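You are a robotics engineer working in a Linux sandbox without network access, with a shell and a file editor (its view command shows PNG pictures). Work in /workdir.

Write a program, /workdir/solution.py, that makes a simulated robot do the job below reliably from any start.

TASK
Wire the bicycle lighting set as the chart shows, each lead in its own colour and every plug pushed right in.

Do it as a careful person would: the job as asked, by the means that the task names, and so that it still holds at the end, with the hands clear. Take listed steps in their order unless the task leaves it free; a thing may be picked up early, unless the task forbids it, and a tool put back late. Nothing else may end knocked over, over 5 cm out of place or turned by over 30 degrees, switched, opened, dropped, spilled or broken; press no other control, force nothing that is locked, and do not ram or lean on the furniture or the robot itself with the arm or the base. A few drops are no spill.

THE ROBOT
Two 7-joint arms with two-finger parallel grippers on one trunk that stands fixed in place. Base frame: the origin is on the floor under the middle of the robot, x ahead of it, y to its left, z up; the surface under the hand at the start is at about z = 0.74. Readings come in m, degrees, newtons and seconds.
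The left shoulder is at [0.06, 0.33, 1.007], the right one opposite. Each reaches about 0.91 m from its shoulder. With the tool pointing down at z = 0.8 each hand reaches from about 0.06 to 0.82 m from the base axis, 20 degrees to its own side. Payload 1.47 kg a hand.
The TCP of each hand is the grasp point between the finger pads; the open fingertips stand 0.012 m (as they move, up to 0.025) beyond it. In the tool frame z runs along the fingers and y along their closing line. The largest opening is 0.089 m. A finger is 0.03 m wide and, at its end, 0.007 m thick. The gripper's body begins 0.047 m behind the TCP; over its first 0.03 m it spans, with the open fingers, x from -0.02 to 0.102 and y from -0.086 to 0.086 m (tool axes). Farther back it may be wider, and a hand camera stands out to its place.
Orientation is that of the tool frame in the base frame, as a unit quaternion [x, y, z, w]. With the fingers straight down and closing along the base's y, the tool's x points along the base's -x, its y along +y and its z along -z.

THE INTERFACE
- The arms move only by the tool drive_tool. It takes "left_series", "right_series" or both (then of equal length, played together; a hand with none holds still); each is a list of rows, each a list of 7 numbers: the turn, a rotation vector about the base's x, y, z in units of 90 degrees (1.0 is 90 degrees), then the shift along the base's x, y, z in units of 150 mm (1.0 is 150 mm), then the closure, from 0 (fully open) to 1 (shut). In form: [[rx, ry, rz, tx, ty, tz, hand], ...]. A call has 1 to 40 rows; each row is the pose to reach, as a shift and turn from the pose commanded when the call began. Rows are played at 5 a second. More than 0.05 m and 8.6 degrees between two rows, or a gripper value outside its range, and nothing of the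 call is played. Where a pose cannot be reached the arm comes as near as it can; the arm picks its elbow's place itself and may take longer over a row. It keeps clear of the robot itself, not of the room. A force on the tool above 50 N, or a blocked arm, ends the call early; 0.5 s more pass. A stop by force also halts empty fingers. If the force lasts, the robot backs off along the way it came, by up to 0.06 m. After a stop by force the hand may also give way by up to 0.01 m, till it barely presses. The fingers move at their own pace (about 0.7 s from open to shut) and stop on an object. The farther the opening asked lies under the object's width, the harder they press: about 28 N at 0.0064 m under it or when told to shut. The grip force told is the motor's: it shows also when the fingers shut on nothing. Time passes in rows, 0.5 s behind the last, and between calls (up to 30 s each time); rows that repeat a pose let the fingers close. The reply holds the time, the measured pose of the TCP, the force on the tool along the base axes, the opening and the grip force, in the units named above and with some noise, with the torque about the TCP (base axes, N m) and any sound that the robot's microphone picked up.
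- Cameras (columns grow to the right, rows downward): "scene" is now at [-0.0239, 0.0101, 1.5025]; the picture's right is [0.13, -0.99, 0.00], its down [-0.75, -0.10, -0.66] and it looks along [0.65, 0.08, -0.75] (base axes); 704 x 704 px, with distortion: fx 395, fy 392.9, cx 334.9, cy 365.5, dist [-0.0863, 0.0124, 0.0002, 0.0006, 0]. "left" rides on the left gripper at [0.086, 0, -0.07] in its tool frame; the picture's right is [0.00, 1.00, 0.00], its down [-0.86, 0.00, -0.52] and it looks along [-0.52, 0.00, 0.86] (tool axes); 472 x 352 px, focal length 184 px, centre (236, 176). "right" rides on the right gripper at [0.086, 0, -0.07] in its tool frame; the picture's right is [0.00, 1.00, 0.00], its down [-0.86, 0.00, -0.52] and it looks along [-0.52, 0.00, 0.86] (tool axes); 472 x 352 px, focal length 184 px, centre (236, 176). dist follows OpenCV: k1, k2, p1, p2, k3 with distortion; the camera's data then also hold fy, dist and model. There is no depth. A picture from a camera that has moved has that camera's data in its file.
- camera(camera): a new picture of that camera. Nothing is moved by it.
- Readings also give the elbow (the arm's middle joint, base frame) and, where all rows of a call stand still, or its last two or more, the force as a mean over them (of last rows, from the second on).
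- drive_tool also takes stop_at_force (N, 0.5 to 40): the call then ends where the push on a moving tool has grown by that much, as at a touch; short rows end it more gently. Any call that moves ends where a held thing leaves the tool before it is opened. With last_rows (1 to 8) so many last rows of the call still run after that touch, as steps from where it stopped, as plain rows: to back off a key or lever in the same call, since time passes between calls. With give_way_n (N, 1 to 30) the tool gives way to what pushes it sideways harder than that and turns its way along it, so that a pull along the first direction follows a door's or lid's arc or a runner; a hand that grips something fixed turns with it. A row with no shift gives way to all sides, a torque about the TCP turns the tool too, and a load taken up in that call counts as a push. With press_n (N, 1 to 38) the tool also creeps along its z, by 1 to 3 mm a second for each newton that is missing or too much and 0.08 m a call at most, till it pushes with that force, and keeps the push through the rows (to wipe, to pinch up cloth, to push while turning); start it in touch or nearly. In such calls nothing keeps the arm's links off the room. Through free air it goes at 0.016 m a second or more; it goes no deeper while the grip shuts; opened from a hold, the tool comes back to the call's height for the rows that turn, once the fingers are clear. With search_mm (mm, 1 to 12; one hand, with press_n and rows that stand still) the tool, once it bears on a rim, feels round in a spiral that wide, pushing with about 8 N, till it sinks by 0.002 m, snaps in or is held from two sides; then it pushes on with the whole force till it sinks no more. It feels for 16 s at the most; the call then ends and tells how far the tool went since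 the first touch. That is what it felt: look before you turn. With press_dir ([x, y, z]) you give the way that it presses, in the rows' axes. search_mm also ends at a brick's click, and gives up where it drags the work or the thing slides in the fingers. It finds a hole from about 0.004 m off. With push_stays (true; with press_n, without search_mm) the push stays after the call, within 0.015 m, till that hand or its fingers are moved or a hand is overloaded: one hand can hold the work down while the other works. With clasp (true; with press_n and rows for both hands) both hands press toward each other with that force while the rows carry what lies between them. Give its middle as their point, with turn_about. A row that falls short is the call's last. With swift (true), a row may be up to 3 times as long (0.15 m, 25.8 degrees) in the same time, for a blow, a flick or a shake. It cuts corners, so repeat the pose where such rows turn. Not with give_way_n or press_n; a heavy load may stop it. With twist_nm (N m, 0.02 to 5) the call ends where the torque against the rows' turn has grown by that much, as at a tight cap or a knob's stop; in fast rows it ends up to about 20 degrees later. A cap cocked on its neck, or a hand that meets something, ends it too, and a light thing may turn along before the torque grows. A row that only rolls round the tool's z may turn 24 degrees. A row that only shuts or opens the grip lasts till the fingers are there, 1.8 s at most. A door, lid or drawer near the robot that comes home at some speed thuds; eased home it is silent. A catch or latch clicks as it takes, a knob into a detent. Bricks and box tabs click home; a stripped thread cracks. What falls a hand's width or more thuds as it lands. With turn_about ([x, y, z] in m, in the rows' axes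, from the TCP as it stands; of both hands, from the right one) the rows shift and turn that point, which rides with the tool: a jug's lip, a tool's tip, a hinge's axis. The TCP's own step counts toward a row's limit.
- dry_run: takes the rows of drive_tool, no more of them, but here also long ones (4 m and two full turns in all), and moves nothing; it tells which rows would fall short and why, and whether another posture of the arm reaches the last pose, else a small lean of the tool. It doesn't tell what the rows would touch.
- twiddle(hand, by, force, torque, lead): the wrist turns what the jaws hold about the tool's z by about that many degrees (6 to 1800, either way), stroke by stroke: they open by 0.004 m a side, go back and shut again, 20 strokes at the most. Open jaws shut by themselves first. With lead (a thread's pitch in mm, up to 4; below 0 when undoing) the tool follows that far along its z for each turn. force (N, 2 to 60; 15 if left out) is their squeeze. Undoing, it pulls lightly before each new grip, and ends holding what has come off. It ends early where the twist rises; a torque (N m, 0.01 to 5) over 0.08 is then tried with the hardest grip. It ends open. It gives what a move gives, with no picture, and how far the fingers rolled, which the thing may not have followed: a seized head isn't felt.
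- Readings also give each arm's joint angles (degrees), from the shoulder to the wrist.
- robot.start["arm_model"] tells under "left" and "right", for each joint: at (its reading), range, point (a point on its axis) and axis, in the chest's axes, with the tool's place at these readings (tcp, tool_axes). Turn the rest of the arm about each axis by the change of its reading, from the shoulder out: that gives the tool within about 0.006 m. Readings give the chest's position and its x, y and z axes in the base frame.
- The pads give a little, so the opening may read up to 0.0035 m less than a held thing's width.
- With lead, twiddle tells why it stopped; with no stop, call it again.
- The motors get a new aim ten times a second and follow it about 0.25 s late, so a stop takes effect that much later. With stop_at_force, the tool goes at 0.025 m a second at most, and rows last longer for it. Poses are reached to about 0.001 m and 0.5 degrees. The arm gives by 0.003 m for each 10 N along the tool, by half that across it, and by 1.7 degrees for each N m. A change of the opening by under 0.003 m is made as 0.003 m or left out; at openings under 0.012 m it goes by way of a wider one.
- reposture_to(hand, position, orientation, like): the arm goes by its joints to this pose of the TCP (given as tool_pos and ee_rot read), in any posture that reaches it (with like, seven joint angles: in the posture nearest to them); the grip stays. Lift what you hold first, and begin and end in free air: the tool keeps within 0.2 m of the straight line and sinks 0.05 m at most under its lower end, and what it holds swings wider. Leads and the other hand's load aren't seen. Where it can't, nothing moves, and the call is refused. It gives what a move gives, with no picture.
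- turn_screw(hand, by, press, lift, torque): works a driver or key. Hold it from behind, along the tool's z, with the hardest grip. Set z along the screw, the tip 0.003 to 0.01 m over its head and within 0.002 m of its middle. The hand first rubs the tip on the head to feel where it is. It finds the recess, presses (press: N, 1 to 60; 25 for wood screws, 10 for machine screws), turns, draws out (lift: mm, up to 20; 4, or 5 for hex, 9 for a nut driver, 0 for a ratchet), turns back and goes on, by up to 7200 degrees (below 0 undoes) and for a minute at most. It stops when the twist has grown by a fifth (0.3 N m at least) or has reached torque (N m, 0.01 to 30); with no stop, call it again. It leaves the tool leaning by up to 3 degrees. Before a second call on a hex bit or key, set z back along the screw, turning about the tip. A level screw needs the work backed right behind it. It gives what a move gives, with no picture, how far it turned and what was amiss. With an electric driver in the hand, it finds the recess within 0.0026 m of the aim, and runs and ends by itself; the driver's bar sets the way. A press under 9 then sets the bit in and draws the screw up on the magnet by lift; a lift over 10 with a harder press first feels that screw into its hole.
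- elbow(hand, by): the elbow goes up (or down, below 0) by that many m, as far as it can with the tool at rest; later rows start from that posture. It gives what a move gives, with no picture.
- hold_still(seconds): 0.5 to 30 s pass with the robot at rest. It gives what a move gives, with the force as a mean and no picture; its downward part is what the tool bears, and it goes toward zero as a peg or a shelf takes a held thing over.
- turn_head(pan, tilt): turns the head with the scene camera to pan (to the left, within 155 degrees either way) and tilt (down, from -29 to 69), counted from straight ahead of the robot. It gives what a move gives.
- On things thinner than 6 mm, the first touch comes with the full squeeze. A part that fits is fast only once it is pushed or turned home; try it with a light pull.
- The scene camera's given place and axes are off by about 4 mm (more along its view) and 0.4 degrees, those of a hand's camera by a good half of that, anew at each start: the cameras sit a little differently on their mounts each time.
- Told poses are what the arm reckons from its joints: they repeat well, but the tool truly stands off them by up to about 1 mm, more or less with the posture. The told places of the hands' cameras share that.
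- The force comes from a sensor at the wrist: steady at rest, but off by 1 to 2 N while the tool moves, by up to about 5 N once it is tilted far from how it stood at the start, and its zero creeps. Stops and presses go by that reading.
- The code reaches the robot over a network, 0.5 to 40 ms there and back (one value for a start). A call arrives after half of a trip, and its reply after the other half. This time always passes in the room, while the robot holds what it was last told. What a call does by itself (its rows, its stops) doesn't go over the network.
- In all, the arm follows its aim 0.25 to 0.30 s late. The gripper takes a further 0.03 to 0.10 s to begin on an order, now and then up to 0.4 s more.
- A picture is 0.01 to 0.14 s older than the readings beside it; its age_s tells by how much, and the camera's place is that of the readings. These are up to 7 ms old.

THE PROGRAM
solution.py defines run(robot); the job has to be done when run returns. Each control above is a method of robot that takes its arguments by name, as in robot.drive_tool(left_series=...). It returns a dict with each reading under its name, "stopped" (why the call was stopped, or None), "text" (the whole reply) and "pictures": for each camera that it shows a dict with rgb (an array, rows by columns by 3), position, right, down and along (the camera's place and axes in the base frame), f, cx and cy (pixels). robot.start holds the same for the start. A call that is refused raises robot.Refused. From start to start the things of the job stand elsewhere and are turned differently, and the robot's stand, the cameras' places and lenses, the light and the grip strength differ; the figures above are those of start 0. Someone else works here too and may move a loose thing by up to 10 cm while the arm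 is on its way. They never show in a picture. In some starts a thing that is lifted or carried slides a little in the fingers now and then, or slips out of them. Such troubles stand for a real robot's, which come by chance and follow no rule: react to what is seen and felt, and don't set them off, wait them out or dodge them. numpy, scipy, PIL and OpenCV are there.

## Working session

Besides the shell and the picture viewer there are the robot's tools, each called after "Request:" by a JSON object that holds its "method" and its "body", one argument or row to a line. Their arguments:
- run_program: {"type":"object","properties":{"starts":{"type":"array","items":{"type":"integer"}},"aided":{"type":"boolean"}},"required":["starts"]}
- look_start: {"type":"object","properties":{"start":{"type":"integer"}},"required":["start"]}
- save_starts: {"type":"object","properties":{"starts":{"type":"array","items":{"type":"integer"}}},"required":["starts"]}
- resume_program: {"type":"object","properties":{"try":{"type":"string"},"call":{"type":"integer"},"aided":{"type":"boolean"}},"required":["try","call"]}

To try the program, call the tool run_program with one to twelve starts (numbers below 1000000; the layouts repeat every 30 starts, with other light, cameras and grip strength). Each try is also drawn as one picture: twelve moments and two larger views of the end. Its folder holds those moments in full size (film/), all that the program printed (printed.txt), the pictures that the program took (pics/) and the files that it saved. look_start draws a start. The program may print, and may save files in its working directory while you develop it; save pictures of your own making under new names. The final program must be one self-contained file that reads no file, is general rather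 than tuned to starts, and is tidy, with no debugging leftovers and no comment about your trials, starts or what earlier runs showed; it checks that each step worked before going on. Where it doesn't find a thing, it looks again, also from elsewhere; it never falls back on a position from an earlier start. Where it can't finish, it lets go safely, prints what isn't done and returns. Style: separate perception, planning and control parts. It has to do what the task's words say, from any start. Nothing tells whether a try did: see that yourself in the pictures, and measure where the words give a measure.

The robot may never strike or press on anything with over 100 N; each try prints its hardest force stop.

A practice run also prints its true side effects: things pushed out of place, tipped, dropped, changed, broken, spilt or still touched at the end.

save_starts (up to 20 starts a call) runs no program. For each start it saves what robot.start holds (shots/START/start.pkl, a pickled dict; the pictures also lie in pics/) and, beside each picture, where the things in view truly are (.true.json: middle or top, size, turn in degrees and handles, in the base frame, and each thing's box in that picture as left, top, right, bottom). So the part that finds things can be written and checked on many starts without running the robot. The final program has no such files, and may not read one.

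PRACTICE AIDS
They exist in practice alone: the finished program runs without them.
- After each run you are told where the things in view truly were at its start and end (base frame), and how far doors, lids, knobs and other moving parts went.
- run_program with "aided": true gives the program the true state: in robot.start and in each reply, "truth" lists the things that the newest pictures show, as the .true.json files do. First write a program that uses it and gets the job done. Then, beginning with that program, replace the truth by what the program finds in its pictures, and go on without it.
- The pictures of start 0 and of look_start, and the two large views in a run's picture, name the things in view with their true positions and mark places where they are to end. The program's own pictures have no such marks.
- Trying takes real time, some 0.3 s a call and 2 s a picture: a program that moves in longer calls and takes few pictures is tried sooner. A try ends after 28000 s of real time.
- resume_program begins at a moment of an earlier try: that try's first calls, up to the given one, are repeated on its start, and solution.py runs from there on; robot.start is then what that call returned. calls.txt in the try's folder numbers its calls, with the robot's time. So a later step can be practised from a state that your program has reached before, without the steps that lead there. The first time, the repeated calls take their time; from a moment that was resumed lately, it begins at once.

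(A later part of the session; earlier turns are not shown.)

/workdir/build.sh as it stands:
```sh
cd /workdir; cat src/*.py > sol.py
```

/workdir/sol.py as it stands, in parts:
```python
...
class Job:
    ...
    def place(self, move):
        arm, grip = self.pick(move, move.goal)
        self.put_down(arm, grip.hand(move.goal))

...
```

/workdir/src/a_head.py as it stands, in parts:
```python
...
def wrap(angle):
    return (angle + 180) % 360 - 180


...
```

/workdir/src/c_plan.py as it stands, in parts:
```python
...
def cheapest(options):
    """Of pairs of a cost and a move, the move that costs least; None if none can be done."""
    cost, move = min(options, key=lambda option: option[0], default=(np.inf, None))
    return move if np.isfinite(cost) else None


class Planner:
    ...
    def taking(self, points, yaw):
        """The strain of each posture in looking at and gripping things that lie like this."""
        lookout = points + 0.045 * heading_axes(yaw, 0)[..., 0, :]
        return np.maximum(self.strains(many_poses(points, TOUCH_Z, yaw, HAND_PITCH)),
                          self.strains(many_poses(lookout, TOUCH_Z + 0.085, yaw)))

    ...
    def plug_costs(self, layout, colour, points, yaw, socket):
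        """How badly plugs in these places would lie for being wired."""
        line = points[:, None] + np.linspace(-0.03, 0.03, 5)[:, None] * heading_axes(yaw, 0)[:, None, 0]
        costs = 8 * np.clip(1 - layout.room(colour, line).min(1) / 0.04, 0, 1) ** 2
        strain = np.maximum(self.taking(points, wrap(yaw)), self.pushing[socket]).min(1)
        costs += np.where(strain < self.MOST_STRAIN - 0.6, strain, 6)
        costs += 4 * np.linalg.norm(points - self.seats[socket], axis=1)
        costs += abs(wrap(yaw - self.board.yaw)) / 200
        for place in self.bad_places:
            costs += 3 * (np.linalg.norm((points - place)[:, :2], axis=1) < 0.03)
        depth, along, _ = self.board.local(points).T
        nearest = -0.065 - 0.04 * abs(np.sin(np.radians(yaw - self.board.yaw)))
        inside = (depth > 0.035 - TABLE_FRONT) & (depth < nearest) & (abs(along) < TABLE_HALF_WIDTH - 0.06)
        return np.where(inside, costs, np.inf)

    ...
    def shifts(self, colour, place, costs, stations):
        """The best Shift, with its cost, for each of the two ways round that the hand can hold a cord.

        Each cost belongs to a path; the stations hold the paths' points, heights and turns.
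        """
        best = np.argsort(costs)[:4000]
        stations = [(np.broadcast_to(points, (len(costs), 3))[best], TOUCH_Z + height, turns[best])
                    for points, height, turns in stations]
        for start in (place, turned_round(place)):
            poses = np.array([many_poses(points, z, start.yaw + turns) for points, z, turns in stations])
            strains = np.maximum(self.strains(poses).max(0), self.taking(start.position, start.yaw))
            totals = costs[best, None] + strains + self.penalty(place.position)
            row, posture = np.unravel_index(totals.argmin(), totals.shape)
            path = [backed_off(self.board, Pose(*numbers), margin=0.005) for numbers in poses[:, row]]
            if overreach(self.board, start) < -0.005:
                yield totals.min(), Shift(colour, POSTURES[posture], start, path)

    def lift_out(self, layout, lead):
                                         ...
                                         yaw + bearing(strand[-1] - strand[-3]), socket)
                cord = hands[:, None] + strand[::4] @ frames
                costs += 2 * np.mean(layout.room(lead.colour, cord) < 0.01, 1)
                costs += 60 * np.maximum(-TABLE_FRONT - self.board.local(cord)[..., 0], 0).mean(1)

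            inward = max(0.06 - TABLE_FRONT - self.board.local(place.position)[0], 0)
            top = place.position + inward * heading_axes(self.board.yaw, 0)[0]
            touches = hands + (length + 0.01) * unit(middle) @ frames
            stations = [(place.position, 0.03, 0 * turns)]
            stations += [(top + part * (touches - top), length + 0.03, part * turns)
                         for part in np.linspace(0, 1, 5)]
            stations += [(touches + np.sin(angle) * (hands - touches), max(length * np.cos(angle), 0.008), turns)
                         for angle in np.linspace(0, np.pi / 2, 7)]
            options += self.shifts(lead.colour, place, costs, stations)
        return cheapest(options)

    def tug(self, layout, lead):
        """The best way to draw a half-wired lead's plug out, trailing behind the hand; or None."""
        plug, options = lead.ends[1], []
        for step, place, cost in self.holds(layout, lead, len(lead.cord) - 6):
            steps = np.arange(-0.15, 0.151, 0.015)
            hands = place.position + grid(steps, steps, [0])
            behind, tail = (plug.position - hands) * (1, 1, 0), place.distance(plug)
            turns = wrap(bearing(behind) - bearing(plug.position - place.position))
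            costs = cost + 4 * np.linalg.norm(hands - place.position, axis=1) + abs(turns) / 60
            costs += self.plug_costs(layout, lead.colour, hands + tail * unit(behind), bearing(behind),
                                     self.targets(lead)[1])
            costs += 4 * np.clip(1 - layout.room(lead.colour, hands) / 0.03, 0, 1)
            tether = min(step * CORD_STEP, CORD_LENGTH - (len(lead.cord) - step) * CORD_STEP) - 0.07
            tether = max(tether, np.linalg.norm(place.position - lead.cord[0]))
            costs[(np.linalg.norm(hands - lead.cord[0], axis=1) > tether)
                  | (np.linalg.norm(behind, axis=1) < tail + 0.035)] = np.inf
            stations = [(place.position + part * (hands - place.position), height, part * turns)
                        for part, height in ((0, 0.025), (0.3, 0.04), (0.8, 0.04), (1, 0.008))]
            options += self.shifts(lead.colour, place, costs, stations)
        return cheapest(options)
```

View /workdir/v/a.png

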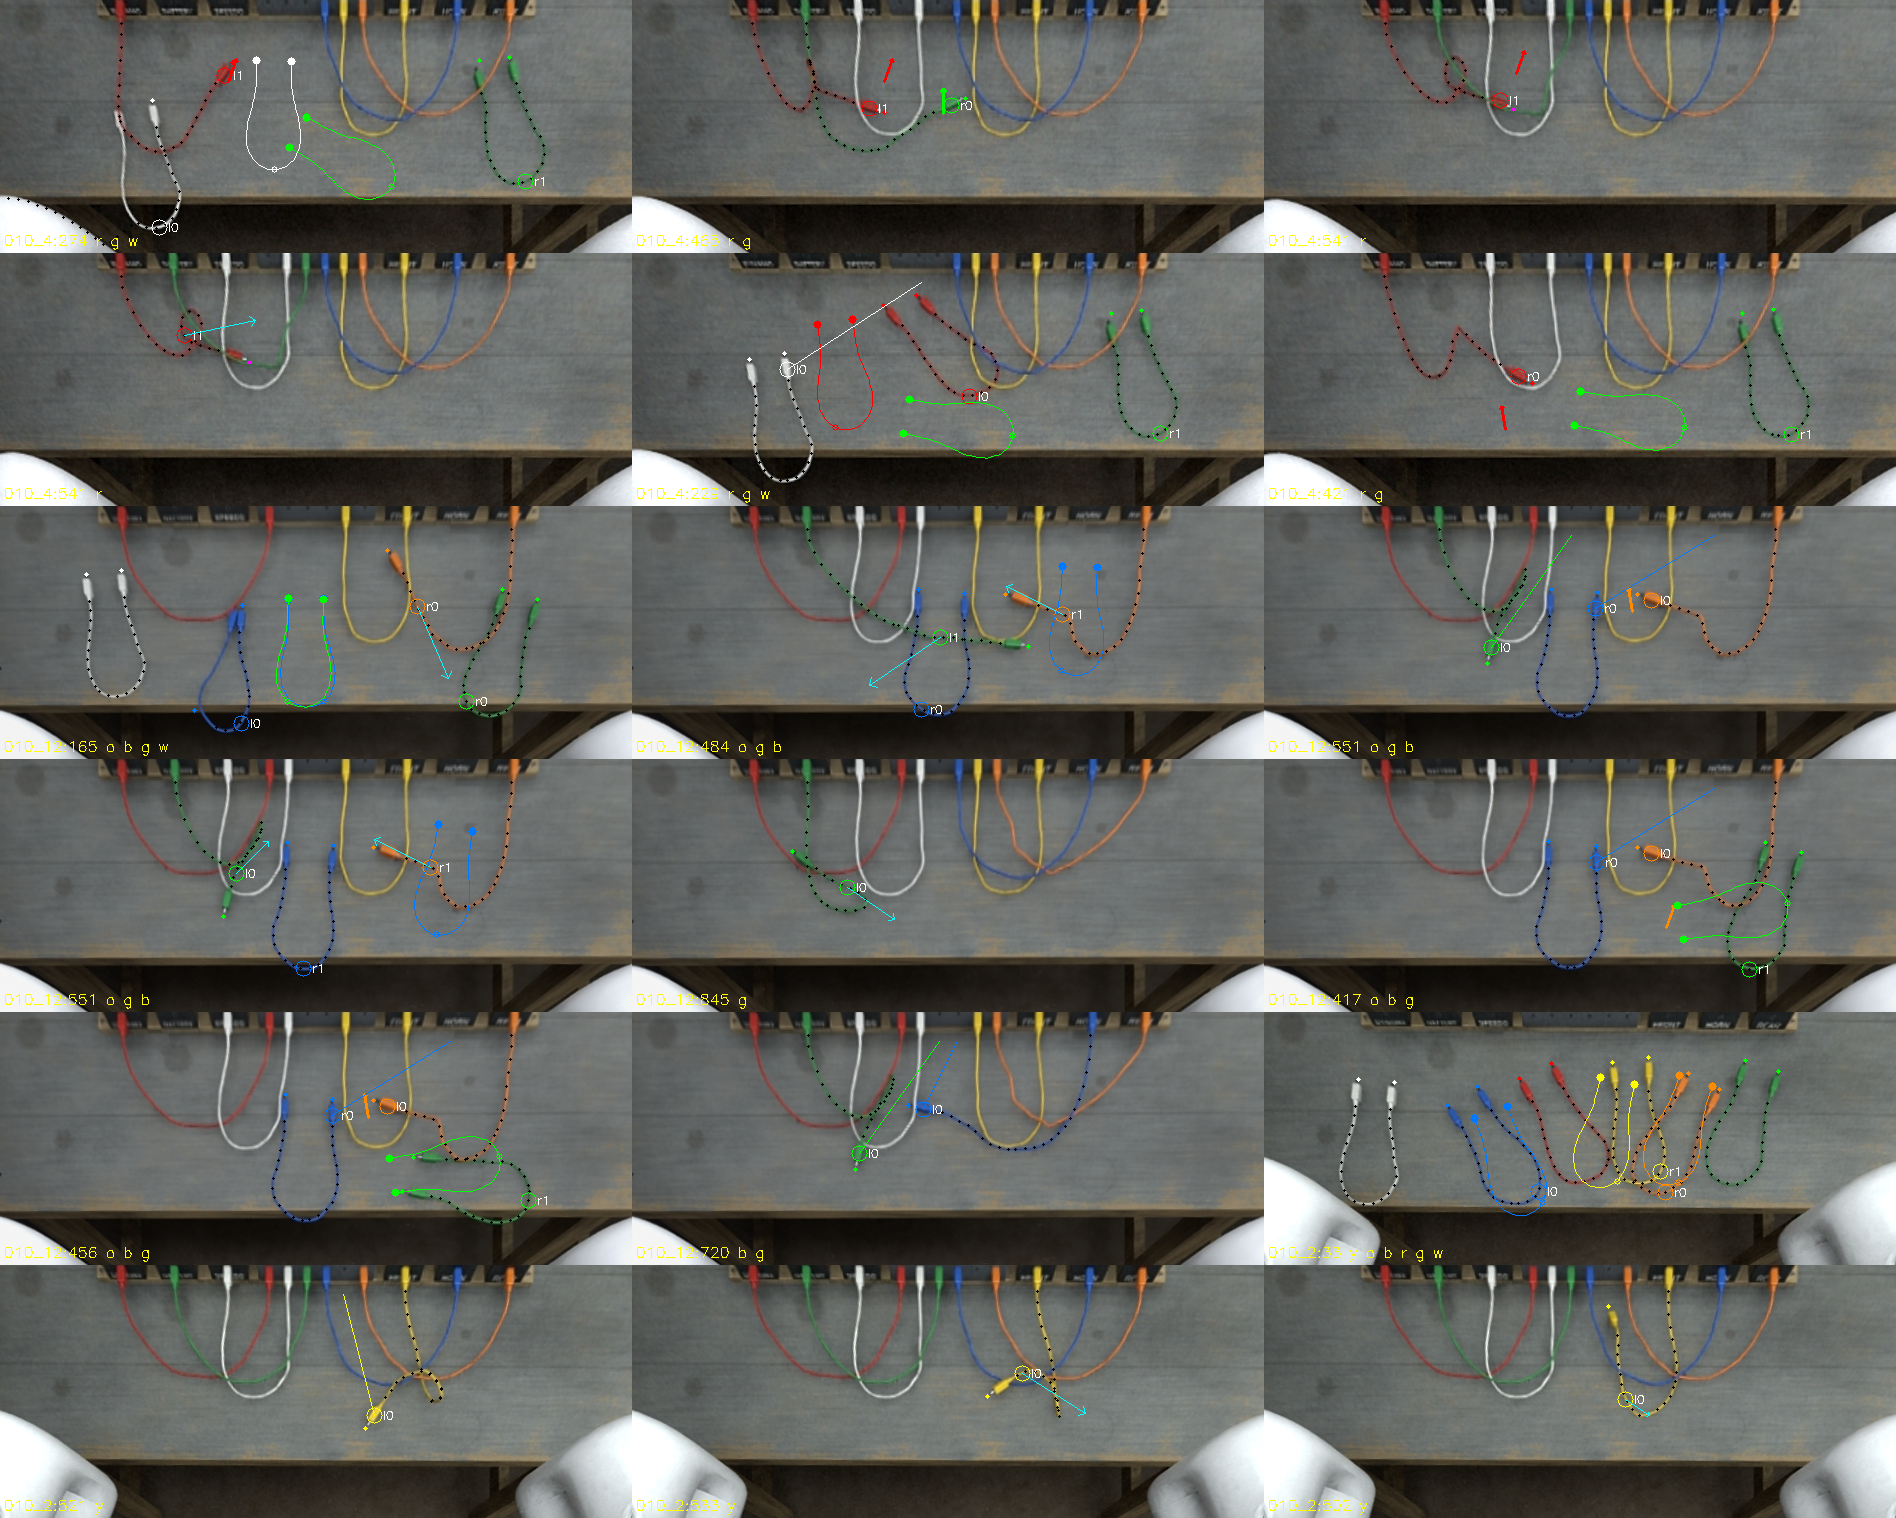

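```bash
cd /workdir && python - <<'E'
s=open('src/c_plan.py').read()
s=s.replace('''        strain = np.maximum(self.taking(points, wrap(yaw)), self.pushing[socket]).min(1)
''','''        taking = np.maximum(self.taking(points, wrap(yaw) - 8), self.taking(points, wrap(yaw) + 8))
        strain = np.maximum(taking, self.pushing[socket]).min(1)
''')
s=s.replace('''            costs[(np.linalg.norm(hands - lead.cord[0], axis=1) > tether)
                  | (np.linalg.norm(behind, axis=1) < tail + 0.035)] = np.inf
''','''            costs[(np.linalg.norm(hands - lead.cord[0], axis=1) > tether) | (abs(turns) > 75)
                  | (np.linalg.norm(behind, axis=1) < tail + 0.035)] = np.inf
''')
a=s.index("            stations = [(place.position, 0.03, 0 * turns)]"); b=s.index("        return cheapest(options)",a)
s=s[:a]+'''            arc = [(touches + np.sin(angle) * (hands - touches), max(length * np.cos(angle), 0.008), turns)
                   for angle in np.linspace(0, np.pi / 2, 7)]
            for slant in (0, 0.3):
                over = [(top + part * (touches - top), length + 0.03, part * turns)
                        for part in np.linspace(slant, 1, 5)]
                options += self.shifts(lead.colour, place, costs + 3 * slant,
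                                       [(place.position, 0.03, 0 * turns)] + over + arc)
'''+s[b:]
s=s.replace("best = np.argsort(costs)[:4000]","best = np.argsort(costs)[:3000]")
open('src/c_plan.py','w').write(s)
E
sh build.sh; python t8.py 010_4:274,465,541b,421 010_12:484b,417; cat solution.py
```

```text
010_4 274 ('red', 'green', 'white') ['P', 'S', 'S'] t 1.4 2.4 0.0 5.2
010_4 465 ('red', 'green') ['P', 'P'] t 1.4 1.5 0.0 0.2
010_4 541 ('red',) ['S'] t 1.4 1.3 0.0 0.2
010_4 421 ('red', 'green') ['P', 'S'] t 1.4 1.6 0.0 2.4
010_12 484 ('orange', 'green', 'blue') ['S', 'S', 'S'] t 1.2 1.9 0.0 4.8
010_12 417 ('orange', 'blue', 'green') ['P', 'W', 'S'] t 1.2 1.8 0.0 2.4
import sys; sys.path.insert(0,'/workdir')
import dev
def run(robot): dev.run(robot)
```

View /workdir/v/a.png

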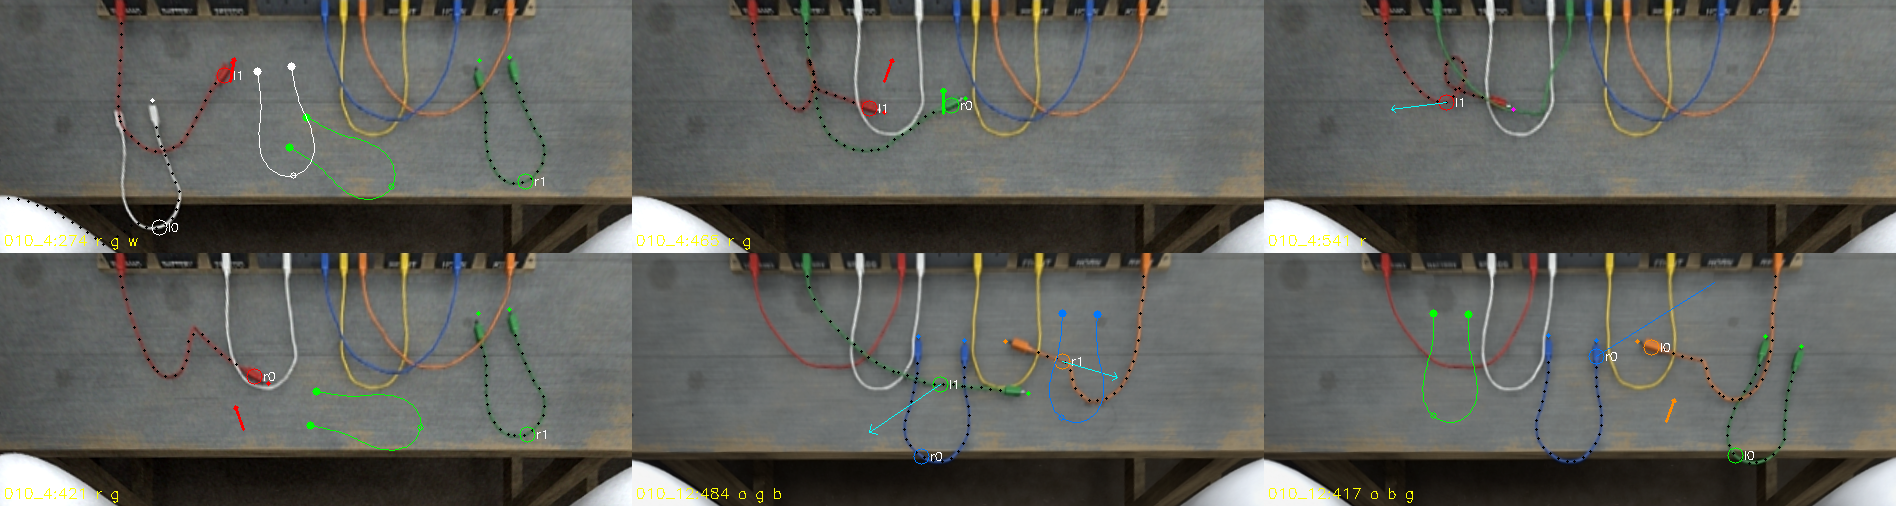

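Request:
{"method": "run_program", "body": {
  "starts": [2,4,12,5,6,7,8,9,10,11,13,14],
  "aided": true
}}

```text
start 2: the program ran to its end; ended at 1093 s after 518 calls; force stops 0; side effects: none; picture: runs/011_start2/film.png
truly, at the start (base frame, m): red lead middle [0.401, 0.014, 0.743]; red plug middle [0.497, 0.102, 0.746], turned -61.0 degrees; red plug middle [0.524, 0.042, 0.746], turned -63.0 degrees; green lead middle [0.403, -0.3, 0.743]; green plug middle [0.531, -0.305, 0.746], turned -107.0 degrees; green plug middle [0.511, -0.368, 0.746], turned -107.0 degrees; white lead middle [0.364, 0.399, 0.743]; white plug middle [0.49, 0.42, 0.746], turned -95.0 degrees; white plug middle [0.484, 0.354, 0.746], turned -95.0 degrees; yellow lead middle [0.405, -0.108, 0.744]; yellow plug middle [0.524, -0.064, 0.746], turned -83.0 degrees; yellow plug middle [0.534, -0.129, 0.746], turned -88.0 degrees; blue lead middle [0.359, 0.142, 0.743]; blue plug middle [0.446, 0.236, 0.746], turned -58.0 degrees; blue plug middle [0.481, 0.18, 0.746], turned -58.0 degrees; orange lead middle [0.383, -0.165, 0.744]
truly, at the end (base frame, m): red lead middle [0.487, 0.217, 0.757]; red plug middle [0.595, 0.35, 0.78], turned -89.0 degrees; red plug middle [0.595, 0.085, 0.78], turned -91.0 degrees; green lead middle [0.482, 0.136, 0.761]; green plug middle [0.595, 0.255, 0.779], turned -90.0 degrees; green plug middle [0.594, 0.017, 0.78], turned -91.0 degrees; white lead middle [0.473, 0.109, 0.757]; white plug middle [0.595, 0.16, 0.78], turned -90.0 degrees; white plug middle [0.595, 0.051, 0.78], turned -90.0 degrees; yellow lead middle [0.475, -0.102, 0.756]; yellow plug middle [0.594, -0.051, 0.779], turned -90.0 degrees; yellow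 plug middle [0.595, -0.16, 0.779], turned -90.0 degrees; blue lead middle [0.482, -0.135, 0.76]; blue plug middle [0.595, -0.017, 0.78], turned -90.0 degrees; blue plug middle [0.594, -0.255, 0.779], turned -91.0 degrees; orange lead middle [0.487, -0.217, 0.759]
0 setbacks; [] ['#518 all leads are in'] calls 518 real 1732 sim 1093.4

start 4: the program ran to its end; ended at 1204 s after 603 calls; force stops 0; side effects: none; picture: runs/011_start4/film.png
truly, at the start (base frame, m): red lead middle [0.526, 0.076, 0.744]; red plug middle [0.626, 0.155, 0.746], turned -66.0 degrees; red plug middle [0.654, 0.095, 0.746], turned -69.0 degrees; green lead middle [0.485, -0.321, 0.743]; green plug middle [0.595, -0.257, 0.746], turned -75.0 degrees; green plug middle [0.613, -0.32, 0.746], turned -75.0 degrees; white lead middle [0.403, 0.367, 0.742]; white plug middle [0.519, 0.42, 0.746], turned -81.0 degrees; white plug middle [0.53, 0.355, 0.746], turned -81.0 degrees; yellow lead middle [0.542, 0.009, 0.744]; yellow plug middle [0.665, -0.03, 0.746], turned -123.0 degrees; yellow plug middle [0.629, -0.085, 0.746], turned -123.0 degrees; blue lead middle [0.499, 0.274, 0.743]; blue plug middle [0.62, 0.316, 0.746], turned -85.0 degrees; blue plug middle [0.625, 0.251, 0.746], turned -85.0 degrees; orange lead middle [0.474, -0.175, 0.743]
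truly, at the end (base frame, m): red lead middle [0.587, 0.268, 0.758]; red plug middle [0.695, 0.4, 0.78], turned -89.0 degrees; red plug middle [0.695, 0.135, 0.78], turned -90.0 degrees; green lead middle [0.583, 0.193, 0.761]; green plug middle [0.695, 0.305, 0.78], turned -90.0 degrees; green plug middle [0.694, 0.067, 0.781], turned -90.0 degrees; white lead middle [0.573, 0.159, 0.756]; white plug middle [0.695, 0.21, 0.779], turned -90.0 degrees; white plug middle [0.694, 0.101, 0.779], turned -90.0 degrees; yellow lead middle [0.573, -0.057, 0.757]; yellow plug middle [0.695, -0.001, 0.78], turned -89.0 degrees; yellow plug middle [0.695, -0.11, 0.78], turned -90.0 degrees; blue lead middle [0.582, -0.088, 0.761]; blue plug middle [0.695, 0.033, 0.78], turned -89.0 degrees; blue plug middle [0.695, -0.205, 0.78], turned -91.0 degrees; orange lead middle [0.587, -0.168, 0.759]
0 setbacks; [] ['#603 all leads are in'] calls 603 real 1758 sim 1203.7

start 12: the program ran to its end; ended at 928 s after 483 calls; force stops 0; side effects: none; picture: runs/011_start12/film.png
truly, at the start (base frame, m): red lead middle [0.499, 0.048, 0.747]; red plug middle [0.601, 0.122, 0.746], turned -66.0 degrees; red plug middle [0.628, 0.062, 0.746], turned -66.0 degrees; green lead middle [0.436, -0.336, 0.743]; green plug middle [0.564, -0.341, 0.746], turned -107.0 degrees; green plug middle [0.545, -0.404, 0.746], turned -107.0 degrees; white lead middle [0.476, 0.384, 0.743]; white plug middle [0.595, 0.431, 0.746], turned -83.0 degrees; white plug middle [0.603, 0.366, 0.746], turned -83.0 degrees; yellow lead middle [0.521, -0.011, 0.743]; yellow plug middle [0.645, -0.045, 0.746], turned -120.0 degrees; yellow plug middle [0.612, -0.102, 0.746],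 turned -120.0 degrees; blue lead middle [0.405, 0.16, 0.742]; blue plug middle [0.533, 0.156, 0.746], turned -107.0 degrees; blue plug middle [0.514, 0.092, 0.746], turned -107.0 degrees; orange lead middle [0.521, -0.198, 0.743]
truly, at the end (base frame, m): red lead middle [0.587, 0.219, 0.76]; red plug middle [0.695, 0.35, 0.78], turned -89.0 degrees; red plug middle [0.695, 0.085, 0.78], turned -90.0 degrees; green lead middle [0.582, 0.138, 0.762]; green plug middle [0.695, 0.255, 0.78], turned -90.0 degrees; green plug middle [0.695, 0.017, 0.78], turned -91.0 degrees; white lead middle [0.573, 0.104, 0.757]; white plug middle [0.695, 0.16, 0.779], turned -90.0 degrees; white plug middle [0.695, 0.051, 0.78], turned -90.0 degrees; yellow lead middle [0.574, -0.103, 0.757]; yellow plug middle [0.695, -0.051, 0.78], turned -90.0 degrees; yellow plug middle [0.695, -0.16, 0.78], turned -90.0 degrees; blue lead middle [0.581, -0.136, 0.761]; blue plug middle [0.695, -0.017, 0.78], turned -90.0 degrees; blue plug middle [0.694, -0.255, 0.78], turned -91.0 degrees; orange lead middle [0.587, -0.217, 0.759]
0 setbacks; [] ['#483 all leads are in'] calls 483 real 1354 sim 927.6

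start 5: the program ran to its end; ended at 945 s after 488 calls; force stops 0; side effects: none; picture: runs/011_start5/film.png
truly, at the start (base frame, m): red lead middle [0.477, -0.014, 0.743]; red plug middle [0.595, 0.036, 0.746], turned -82.0 degrees; red plug middle [0.605, -0.029, 0.746], turned -82.0 degrees; green lead middle [0.467, -0.504, 0.743]; green plug middle [0.576, -0.437, 0.746], turned -73.0 degrees; green plug middle [0.595, -0.5, 0.746], turned -73.0 degrees; white lead middle [0.387, 0.302, 0.743]; white plug middle [0.508, 0.258, 0.746], turned -125.0 degrees; white plug middle [0.47, 0.204, 0.746], turned -125.0 degrees; yellow lead middle [0.472, -0.141, 0.743]; yellow plug middle [0.6, -0.149, 0.746], turned -109.0 degrees; yellow plug middle [0.579, -0.212, 0.746], turned -109.0 degrees; blue lead middle [0.389, 0.059, 0.744]; blue plug middle [0.504, 0.139, 0.746], turned -69.0 degrees; blue plug middle [0.51, 0.058, 0.747], turned -69.0 degrees; orange lead middle [0.47, -0.333, 0.743]
truly, at the end (base frame, m): red lead middle [0.537, 0.119, 0.758]; red plug middle [0.645, 0.25, 0.78], turned -89.0 degrees; red plug middle [0.645, -0.015, 0.78], turned -90.0 degrees; green lead middle [0.532, 0.038, 0.761]; green plug middle [0.645, 0.155, 0.78], turned -90.0 degrees; green plug middle [0.645, -0.083, 0.779], turned -90.0 degrees; white lead middle [0.523, 0.01, 0.757]; white plug middle [0.645, 0.06, 0.78], turned -90.0 degrees; white plug middle [0.645, -0.049, 0.779], turned -90.0 degrees; yellow lead middle [0.526, -0.223, 0.756]; yellow plug middle [0.645, -0.151, 0.78], turned -90.0 degrees; yellow plug middle [0.645, -0.26, 0.779], turned -90.0 degrees; blue lead middle [0.532, -0.236, 0.762]; blue plug middle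 [0.644, -0.117, 0.78], turned -89.0 degrees; blue plug middle [0.645, -0.355, 0.78], turned -90.0 degrees; orange lead middle [0.537, -0.317, 0.759]
0 setbacks; [] ['#488 all leads are in'] calls 488 real 1368 sim 945.1

start 6: the program ran to its end; ended at 1111 s after 518 calls; force stops 0; side effects: none; picture: runs/011_start6/film.png
truly, at the start (base frame, m): red lead middle [0.414, -0.038, 0.743]; red plug middle [0.535, 0.005, 0.746], turned -85.0 degrees; red plug middle [0.54, -0.061, 0.746], turned -85.0 degrees; green lead middle [0.428, -0.414, 0.743]; green plug middle [0.555, -0.396, 0.746], turned -97.0 degrees; green plug middle [0.547, -0.462, 0.746], turned -97.0 degrees; white lead middle [0.346, 0.227, 0.745]; white plug middle [0.434, 0.313, 0.746], turned -60.0 degrees; white plug middle [0.464, 0.277, 0.746], turned -54.0 degrees; yellow lead middle [0.368, -0.174, 0.743]; yellow plug middle [0.489, -0.133, 0.746], turned -86.0 degrees; yellow plug middle [0.494, -0.199, 0.746], turned -86.0 degrees; blue lead middle [0.359, 0.155, 0.743]; blue plug middle [0.486, 0.178, 0.746], turned -90.0 degrees; blue plug middle [0.48, 0.113, 0.746], turned -96.0 degrees; orange lead middle [0.436, -0.294, 0.743]
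truly, at the end (base frame, m): red lead middle [0.487, 0.117, 0.759]; red plug middle [0.595, 0.25, 0.779], turned -90.0 degrees; red plug middle [0.595, -0.015, 0.78], turned -90.0 degrees; green lead middle [0.482, 0.036, 0.761]; green plug middle [0.595, 0.155, 0.78], turned -90.0 degrees; green plug middle [0.595, -0.083, 0.779], turned -90.0 degrees; white lead middle [0.477, 0.025, 0.756]; white plug middle [0.594, 0.06, 0.779], turned -90.0 degrees; white plug middle [0.595, -0.049, 0.78], turned -90.0 degrees; yellow lead middle [0.474, -0.209, 0.757]; yellow plug middle [0.595, -0.151, 0.78], turned -90.0 degrees; yellow plug middle [0.595, -0.26, 0.779], turned -90.0 degrees; blue lead middle [0.504, -0.228, 0.78]; blue plug middle [0.595, -0.117, 0.78], turned 91.0 degrees; blue plug middle [0.595, -0.355, 0.78], turned 89.0 degrees; orange lead middle [0.488, -0.317, 0.758]
1 setbacks; ['#222 trying again: it found no way there; nothing moved'] ['#518 all leads are in'] calls 518 real 1794 sim 1110.5

start 7: the program ran to its end; ended at 906 s after 479 calls; force stops 0; side effects: none; picture: runs/011_start7/film.png
truly, at the start (base frame, m): red lead middle [0.462, 0.107, 0.743]; red plug middle [0.589, 0.118, 0.746], turned -100.0 degrees; red plug middle [0.578, 0.053, 0.746], turned -100.0 degrees; green lead middle [0.394, -0.221, 0.743]; green plug middle [0.514, -0.175, 0.746], turned -84.0 degrees; green plug middle [0.521, -0.241, 0.746], turned -84.0 degrees; white lead middle [0.381, 0.379, 0.743]; white plug middle [0.493, 0.442, 0.746], turned -75.0 degrees; white plug middle [0.51, 0.379, 0.746], turned -75.0 degrees; yellow lead middle [0.428, -0.064, 0.743]; yellow plug middle [0.551, -0.027, 0.746], turned -88.0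 degrees; yellow plug middle [0.553, -0.093, 0.746], turned -88.0 degrees; blue lead middle [0.493, 0.247, 0.743]; blue plug middle [0.61, 0.299, 0.746], turned -81.0 degrees; blue plug middle [0.62, 0.233, 0.746], turned -81.0 degrees; orange lead middle [0.494, -0.197, 0.747]
truly, at the end (base frame, m): red lead middle [0.537, 0.274, 0.757]; red plug middle [0.645, 0.4, 0.78], turned -89.0 degrees; red plug middle [0.645, 0.135, 0.78], turned -91.0 degrees; green lead middle [0.532, 0.185, 0.761]; green plug middle [0.645, 0.305, 0.78], turned -90.0 degrees; green plug middle [0.645, 0.067, 0.78], turned -90.0 degrees; white lead middle [0.524, 0.158, 0.757]; white plug middle [0.645, 0.21, 0.78], turned -90.0 degrees; white plug middle [0.645, 0.101, 0.78], turned -90.0 degrees; yellow lead middle [0.524, -0.06, 0.757]; yellow plug middle [0.645, -0.001, 0.78], turned -90.0 degrees; yellow plug middle [0.645, -0.11, 0.78], turned -90.0 degrees; blue lead middle [0.532, -0.085, 0.761]; blue plug middle [0.645, 0.033, 0.779], turned -90.0 degrees; blue plug middle [0.645, -0.205, 0.78], turned -91.0 degrees; orange lead middle [0.537, -0.168, 0.762]
1 setbacks; ["#377 trying again: the right arm can't carry the green plug "] ['#479 all leads are in'] calls 479 real 1348 sim 905.7

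start 8: the program ran to its end; ended at 1302 s after 640 calls; force stops 0; side effects: none; picture: runs/011_start8/film.png
truly, at the start (base frame, m): red lead middle [0.462, 0.067, 0.744]; red plug middle [0.574, 0.134, 0.746], turned -74.0 degrees; red plug middle [0.588, 0.069, 0.747], turned -74.0 degrees; green lead middle [0.538, -0.351, 0.743]; green plug middle [0.662, -0.318, 0.746], turned -90.0 degrees; green plug middle [0.661, -0.384, 0.746], turned -90.0 degrees; white lead middle [0.54, 0.375, 0.743]; white plug middle [0.659, 0.421, 0.746], turned -85.0 degrees; white plug middle [0.666, 0.356, 0.746], turned -85.0 degrees; yellow lead middle [0.496, -0.004, 0.744]; yellow plug middle [0.619, 0.027, 0.746], turned -89.0 degrees; yellow plug middle [0.621, -0.039, 0.746], turned -88.0 degrees; blue lead middle [0.452, 0.268, 0.743]; blue plug middle [0.58, 0.259, 0.746], turned -103.0 degrees; blue plug middle [0.565, 0.217, 0.746], turned -108.0 degrees; orange lead middle [0.442, -0.198, 0.743]
truly, at the end (base frame, m): red lead middle [0.587, 0.267, 0.759]; red plug middle [0.695, 0.4, 0.78], turned -89.0 degrees; red plug middle [0.694, 0.135, 0.779], turned -91.0 degrees; green lead middle [0.582, 0.19, 0.76]; green plug middle [0.695, 0.305, 0.78], turned -90.0 degrees; green plug middle [0.695, 0.067, 0.78], turned -90.0 degrees; white lead middle [0.574, 0.157, 0.756]; white plug middle [0.695, 0.21, 0.78], turned -90.0 degrees; white plug middle [0.695, 0.101, 0.78], turned -90.0 degrees; yellow lead middle [0.574, -0.053, 0.756]; yellow plug middle [0.695, -0.001, 0.78], turned -90.0 degrees; yellow plug middle [0.695, -0.11, 0.78], turned -90.0 degrees; blue lead middle [0.582, -0.087, 0.76]; blue plug middle [0.694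, 0.033, 0.779], turned -90.0 degrees; blue plug middle [0.695, -0.205, 0.78], turned -90.0 degrees; orange lead middle [0.587, -0.167, 0.759]
2 setbacks; ['#68 trying again: the fingers met something beside the yello', '#112 trying again: the fingers met something beside the yell'] ['#640 all leads are in'] calls 640 real 1911 sim 1301.7

start 9: the program ran to its end; ended at 34 s after 10 calls; force stops 0; side effects: none; picture: runs/011_start9/film.png
truly, at the start (base frame, m): red lead middle [0.425, -0.076, 0.743]; red plug middle [0.521, 0.009, 0.746], turned -64.0 degrees; red plug middle [0.55, -0.05, 0.746], turned -64.0 degrees; green lead middle [0.449, -0.377, 0.743]; green plug middle [0.576, -0.354, 0.746], turned -95.0 degrees; green plug middle [0.57, -0.42, 0.746], turned -95.0 degrees; white lead middle [0.39, 0.311, 0.743]; white plug middle [0.515, 0.339, 0.746], turned -92.0 degrees; white plug middle [0.513, 0.273, 0.746], turned -92.0 degrees; yellow lead middle [0.495, -0.009, 0.747]; yellow plug middle [0.615, -0.045, 0.746], turned -119.0 degrees; yellow plug middle [0.583, -0.103, 0.746], turned -119.0 degrees; blue lead middle [0.473, 0.117, 0.743]; blue plug middle [0.589, 0.171, 0.746], turned -80.0 degrees; blue plug middle [0.6, 0.106, 0.746], turned -80.0 degrees; orange lead middle [0.413, -0.216, 0.743]
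truly, at the end (base frame, m): red lead middle [0.425, -0.076, 0.743]; red plug middle [0.521, 0.009, 0.746], turned -64.0 degrees; red plug middle [0.55, -0.05, 0.746], turned -64.0 degrees; green lead middle [0.449, -0.377, 0.743]; green plug middle [0.576, -0.354, 0.746], turned -95.0 degrees; green plug middle [0.57, -0.42, 0.746], turned -95.0 degrees; white lead middle [0.39, 0.311, 0.743]; white plug middle [0.515, 0.339, 0.746], turned -92.0 degrees; white plug middle [0.513, 0.273, 0.746], turned -92.0 degrees; yellow lead middle [0.495, -0.009, 0.747]; yellow plug middle [0.615, -0.045, 0.746], turned -119.0 degrees; yellow plug middle [0.583, -0.103, 0.746], turned -119.0 degrees; blue lead middle [0.473, 0.117, 0.743]; blue plug middle [0.589, 0.171, 0.746], turned -80.0 degrees; blue plug middle [0.6, 0.106, 0.746], turned -80.0 degrees; orange lead middle [0.413, -0.216, 0.743]
0 setbacks; [] ['#10 not done: red, orange, yellow, green, blue, white'] calls 10 real 99 sim 33.8

start 10: the program ran to its end; ended at 1784 s after 896 calls; force stops 0; side effects: none; picture: runs/011_start10/film.png
truly, at the start (base frame, m): red lead middle [0.408, 0.041, 0.745]; red plug middle [0.535, 0.049, 0.747], turned -101.0 degrees; red plug middle [0.523, -0.026, 0.746], turned -106.0 degrees; green lead middle [0.372, -0.467, 0.743]; green plug middle [0.487, -0.411, 0.746], turned -79.0 degrees; green plug middle [0.5, -0.476, 0.746], turned -79.0 degrees; white lead middle [0.378, 0.24, 0.743]; white plug middle [0.477, 0.322, 0.746], turned -65.0 degrees; white plug middle [0.505, 0.262, 0.746], turned -65.0 degrees; yellow lead middle [0.424, -0.164, 0.743]; yellow plug middle [0.53, -0.13, 0.746], turned -66.0 degrees; yellow plug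 middle [0.556, -0.19, 0.746], turned -66.0 degrees; blue lead middle [0.412, 0.059, 0.744]; blue plug middle [0.492, 0.161, 0.746], turned -56.0 degrees; blue plug middle [0.53, 0.107, 0.746], turned -55.0 degrees; orange lead middle [0.346, -0.234, 0.743]
truly, at the end (base frame, m): red lead middle [0.524, 0.169, 0.768]; red plug middle [0.594, 0.035, 0.781], turned -90.0 degrees; red plug middle [0.595, 0.3, 0.78], turned 91.0 degrees; green lead middle [0.482, 0.085, 0.76]; green plug middle [0.595, 0.205, 0.779], turned -90.0 degrees; green plug middle [0.595, -0.033, 0.78], turned -90.0 degrees; white lead middle [0.475, 0.07, 0.757]; white plug middle [0.595, 0.11, 0.78], turned -90.0 degrees; white plug middle [0.595, 0.001, 0.78], turned -90.0 degrees; yellow lead middle [0.479, -0.126, 0.757]; yellow plug middle [0.595, -0.101, 0.78], turned -90.0 degrees; yellow plug middle [0.594, -0.21, 0.779], turned -90.0 degrees; blue lead middle [0.484, -0.19, 0.76]; blue plug middle [0.594, -0.067, 0.779], turned -90.0 degrees; blue plug middle [0.595, -0.305, 0.78], turned -90.0 degrees; orange lead middle [0.487, -0.269, 0.758]
16 setbacks; ["#707 trying again: the fingers can't get at the orange plug", "#735 trying again: the left arm can't carry the orange plug ", "#743 trying again: the left arm can't carry the orange plug "] ['#896 all leads are in'] calls 896 real 2508 sim 1783.8

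start 11: the program ran to its end; ended at 1219 s after 603 calls; force stops 0; side effects: none; picture: runs/011_start11/film.png
truly, at the start (base frame, m): red lead middle [0.487, 0.092, 0.744]; red plug middle [0.616, 0.085, 0.746], turned -109.0 degrees; red plug middle [0.594, 0.022, 0.746], turned -109.0 degrees; green lead middle [0.373, -0.441, 0.743]; green plug middle [0.464, -0.351, 0.746], turned -60.0 degrees; green plug middle [0.497, -0.408, 0.746], turned -60.0 degrees; white lead middle [0.451, 0.278, 0.743]; white plug middle [0.562, 0.34, 0.746], turned -75.0 degrees; white plug middle [0.58, 0.277, 0.746], turned -79.0 degrees; yellow lead middle [0.473, -0.21, 0.743]; yellow plug middle [0.556, -0.132, 0.746], turned -74.0 degrees; yellow plug middle [0.612, -0.184, 0.746], turned -66.0 degrees; blue lead middle [0.467, 0.16, 0.743]; blue plug middle [0.591, 0.192, 0.746], turned -92.0 degrees; blue plug middle [0.59, 0.126, 0.747], turned -90.0 degrees; orange lead middle [0.469, -0.243, 0.744]
truly, at the end (base frame, m): red lead middle [0.537, 0.167, 0.761]; red plug middle [0.645, 0.035, 0.78], turned 90.0 degrees; red plug middle [0.645, 0.3, 0.78], turned 90.0 degrees; green lead middle [0.532, 0.087, 0.761]; green plug middle [0.645, 0.205, 0.78], turned -90.0 degrees; green plug middle [0.645, -0.033, 0.78], turned -90.0 degrees; white lead middle [0.523, 0.06, 0.757]; white plug middle [0.645, 0.11, 0.78], turned -90.0 degrees; white plug middle [0.645, 0.001, 0.78], turned -90.0 degrees; yellow lead middle [0.524, -0.162, 0.757]; yellow plug middle [0.645, -0.101, 0.78], turned -90.0 degrees; yellow plug middle [0.645, -0.21, 0.78], turned -90.0 degrees; blue lead middle [0.531, -0.186, 0.762]; blue plug middle [0.645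, -0.067, 0.78], turned -89.0 degrees; blue plug middle [0.644, -0.305, 0.78], turned -91.0 degrees; orange lead middle [0.537, -0.27, 0.758]
4 setbacks; ["#154 trying again: the fingers can't get at the yellow plug", "#186 trying again: the fingers can't get at the yellow plug", "#328 trying again: the fingers didn't shut on the red cord a"] ['#603 all leads are in'] calls 603 real 1827 sim 1219.1

start 13: the program ran to its end; ended at 1255 s after 608 calls; force stops 0; side effects: none; picture: runs/011_start13/film.png
truly, at the start (base frame, m): red lead middle [0.466, 0.037, 0.743]; red plug middle [0.573, 0.117, 0.746], turned -68.0 degrees; red plug middle [0.588, 0.05, 0.746], turned -66.0 degrees; green lead middle [0.34, -0.225, 0.74]; green plug middle [0.463, -0.19, 0.746], turned -89.0 degrees; green plug middle [0.464, -0.256, 0.746], turned -89.0 degrees; white lead middle [0.359, 0.386, 0.742]; white plug middle [0.483, 0.416, 0.746], turned -91.0 degrees; white plug middle [0.482, 0.35, 0.746], turned -91.0 degrees; yellow lead middle [0.421, -0.07, 0.745]; yellow plug middle [0.511, 0.026, 0.747], turned -56.0 degrees; yellow plug middle [0.541, -0.035, 0.747], turned -59.0 degrees; blue lead middle [0.421, 0.259, 0.743]; blue plug middle [0.549, 0.254, 0.746], turned -107.0 degrees; blue plug middle [0.53, 0.191, 0.746], turned -107.0 degrees; orange lead middle [0.461, -0.113, 0.743]
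truly, at the end (base frame, m): red lead middle [0.536, 0.269, 0.759]; red plug middle [0.645, 0.4, 0.78], turned -90.0 degrees; red plug middle [0.644, 0.135, 0.779], turned -91.0 degrees; green lead middle [0.532, 0.185, 0.76]; green plug middle [0.645, 0.305, 0.78], turned -90.0 degrees; green plug middle [0.644, 0.067, 0.779], turned -91.0 degrees; white lead middle [0.524, 0.156, 0.756]; white plug middle [0.645, 0.21, 0.779], turned -90.0 degrees; white plug middle [0.645, 0.101, 0.78], turned -90.0 degrees; yellow lead middle [0.524, -0.057, 0.756]; yellow plug middle [0.645, -0.001, 0.78], turned -90.0 degrees; yellow plug middle [0.645, -0.11, 0.78], turned -90.0 degrees; blue lead middle [0.535, -0.097, 0.765]; blue plug middle [0.645, 0.033, 0.78], turned 22.0 degrees; blue plug middle [0.644, -0.205, 0.779], turned -90.0 degrees; orange lead middle [0.537, -0.167, 0.758]
2 setbacks; ["#289 trying again: the fingers didn't shut on the blue plug ", "#307 trying again: the fingers didn't shut on the blue plug "] ['#608 all leads are in'] calls 608 real 1957 sim 1255.0

start 14: the program ran to its end; ended at 1192 s after 628 calls; force stops 0; side effects: none; picture: runs/011_start14/film.png
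truly, at the start (base frame, m): red lead middle [0.485, 0.124, 0.743]; red plug middle [0.61, 0.154, 0.746], turned -91.0 degrees; red plug middle [0.609, 0.088, 0.746], turned -91.0 degrees; green lead middle [0.424, -0.27, 0.743]; green plug middle [0.546, -0.23, 0.746], turned -87.0 degrees; green plug middle [0.55, -0.296, 0.746], turned -87.0 degrees; white lead middle [0.544, 0.431, 0.743]; white plug middle [0.671, 0.418, 0.746], turned -111.0 degrees; white plug middle [0.648, 0.356, 0.746], turned -111.0 degrees; yellow lead middle [0.486, -0.029, 0.743]; yellow plug middle [0.614, -0.022, 0.746], turned -102.0 degrees; yellow plug middle [0.6, -0.086, 0.746], turned -102.0 degrees; blue lead middle [0.465, 0.273, 0.743]; blue plug middle [0.593, 0.272, 0.746], turned -105.0 degrees; blue plug middle [0.575, 0.208, 0.746], turned -105.0 degrees; orange lead middle [0.53, -0.24, 0.744]
truly, at the end (base frame, m): red lead middle [0.588, 0.222, 0.757]; red plug middle [0.695, 0.35, 0.78], turned -89.0 degrees; red plug middle [0.695, 0.085, 0.78], turned -90.0 degrees; green lead middle [0.582, 0.136, 0.761]; green plug middle [0.695, 0.255, 0.78], turned -90.0 degrees; green plug middle [0.695, 0.017, 0.78], turned -90.0 degrees; white lead middle [0.574, 0.114, 0.757]; white plug middle [0.695, 0.16, 0.78], turned -90.0 degrees; white plug middle [0.695, 0.051, 0.78], turned -90.0 degrees; yellow lead middle [0.574, -0.11, 0.757]; yellow plug middle [0.695, -0.051, 0.78], turned -90.0 degrees; yellow plug middle [0.695, -0.16, 0.78], turned -90.0 degrees; blue lead middle [0.581, -0.136, 0.761]; blue plug middle [0.694, -0.017, 0.78], turned -90.0 degrees; blue plug middle [0.695, -0.255, 0.78], turned -90.0 degrees; orange lead middle [0.586, -0.214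, 0.759]
0 setbacks; [] ['#628 all leads are in'] calls 628 real 1727 sim 1191.5
```

```bash
cd /workdir; ls; wc -l src/*.py; ls runs | tail -30; cat runs/011_start9/dbg.txt | tail -30; cat runs/011_start9/printed.txt
```

```text
__pycache__
build.sh
dev.py
dev_trace.py
devio.py
devlib.py
exp.py
geo1.py
geo2.py
kin.py
lg.py
mont.py
pics
runs
scenes.py
shots
show.py
sol.py
solution.py
src
src_010
start0
stats.py
t1.py
t10.py
t11.py
t12.py
t2.py
t3.py
t4.py
t5.py
t6.py
t7.py
t8.py
t9.py
t_board.py
t_cal.py
t_chart.py
t_col.py
tile.py
v
  143 src/a_head.py
  627 src/b_perc.py
  488 src/c_plan.py
  180 src/d_ctrl.py
  309 src/e_job.py
 1747 total
005_start0
006_start0
006_start12
006_start22
007_start0
008_start0
008_start12
008_start22
008_start3
009_start3
010_start0
010_start1
010_start12
010_start2
010_start22
010_start3
010_start4
010_start5
011_start10
011_start11
011_start12
011_start13
011_start14
011_start2
011_start4
011_start5
011_start6
011_start7
011_start8
011_start9
  #1 t3 turn_ r  p [444.1, -239.1, 1014.0] F [0.0, -0.1, 0.0] w 88.9 J [93, -44, -61, 123, -134]  
  #2 t6 repos l {'like': [-75, -7, 40, 123, 5, 63, -153]} p [439.7, 600.4, 960.1] F [0.0, 0.1, 0.0] w 88.9 J [-69, -5, 34, 124, -150]  
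  #3 t10 repos r {'like': [-75, -7, 40, 123, 5, 63, -153]} p [439.8, -599.9, 960.1] F [0.2, -0.2, -0.2] w 88.9 J [-68, -5, 34, 124, -150]  
  #4 cam scene
  #5 t17 turn_ r  p [439.9, -599.8, 960.2] F [0.4, -0.3, 0.1] w 88.9 J [-68, -5, 34, 124, -150]  
  #6 cam scene
  #7 t25 turn_ r  p [439.9, -599.8, 960.2] F [0.3, 0.0, -0.2] w 88.9 J [-68, -5, 34, 124, -150]  
  #8 cam scene
  #9 t34 turn_ r  p [439.9, -599.8, 960.2] F [0.3, -0.1, -0.3] w 88.9 J [-68, -5, 34, 124, -150]  
  #10 cam scene
>>> stopped: the board and its chart couldn't be made out
let_go []
>>> not done: red, orange, yellow, green, blue, white
0 setbacks; [] ['#10 not done: red, orange, yellow, green, blue, white'] calls 10 real 99 sim 33.8
```

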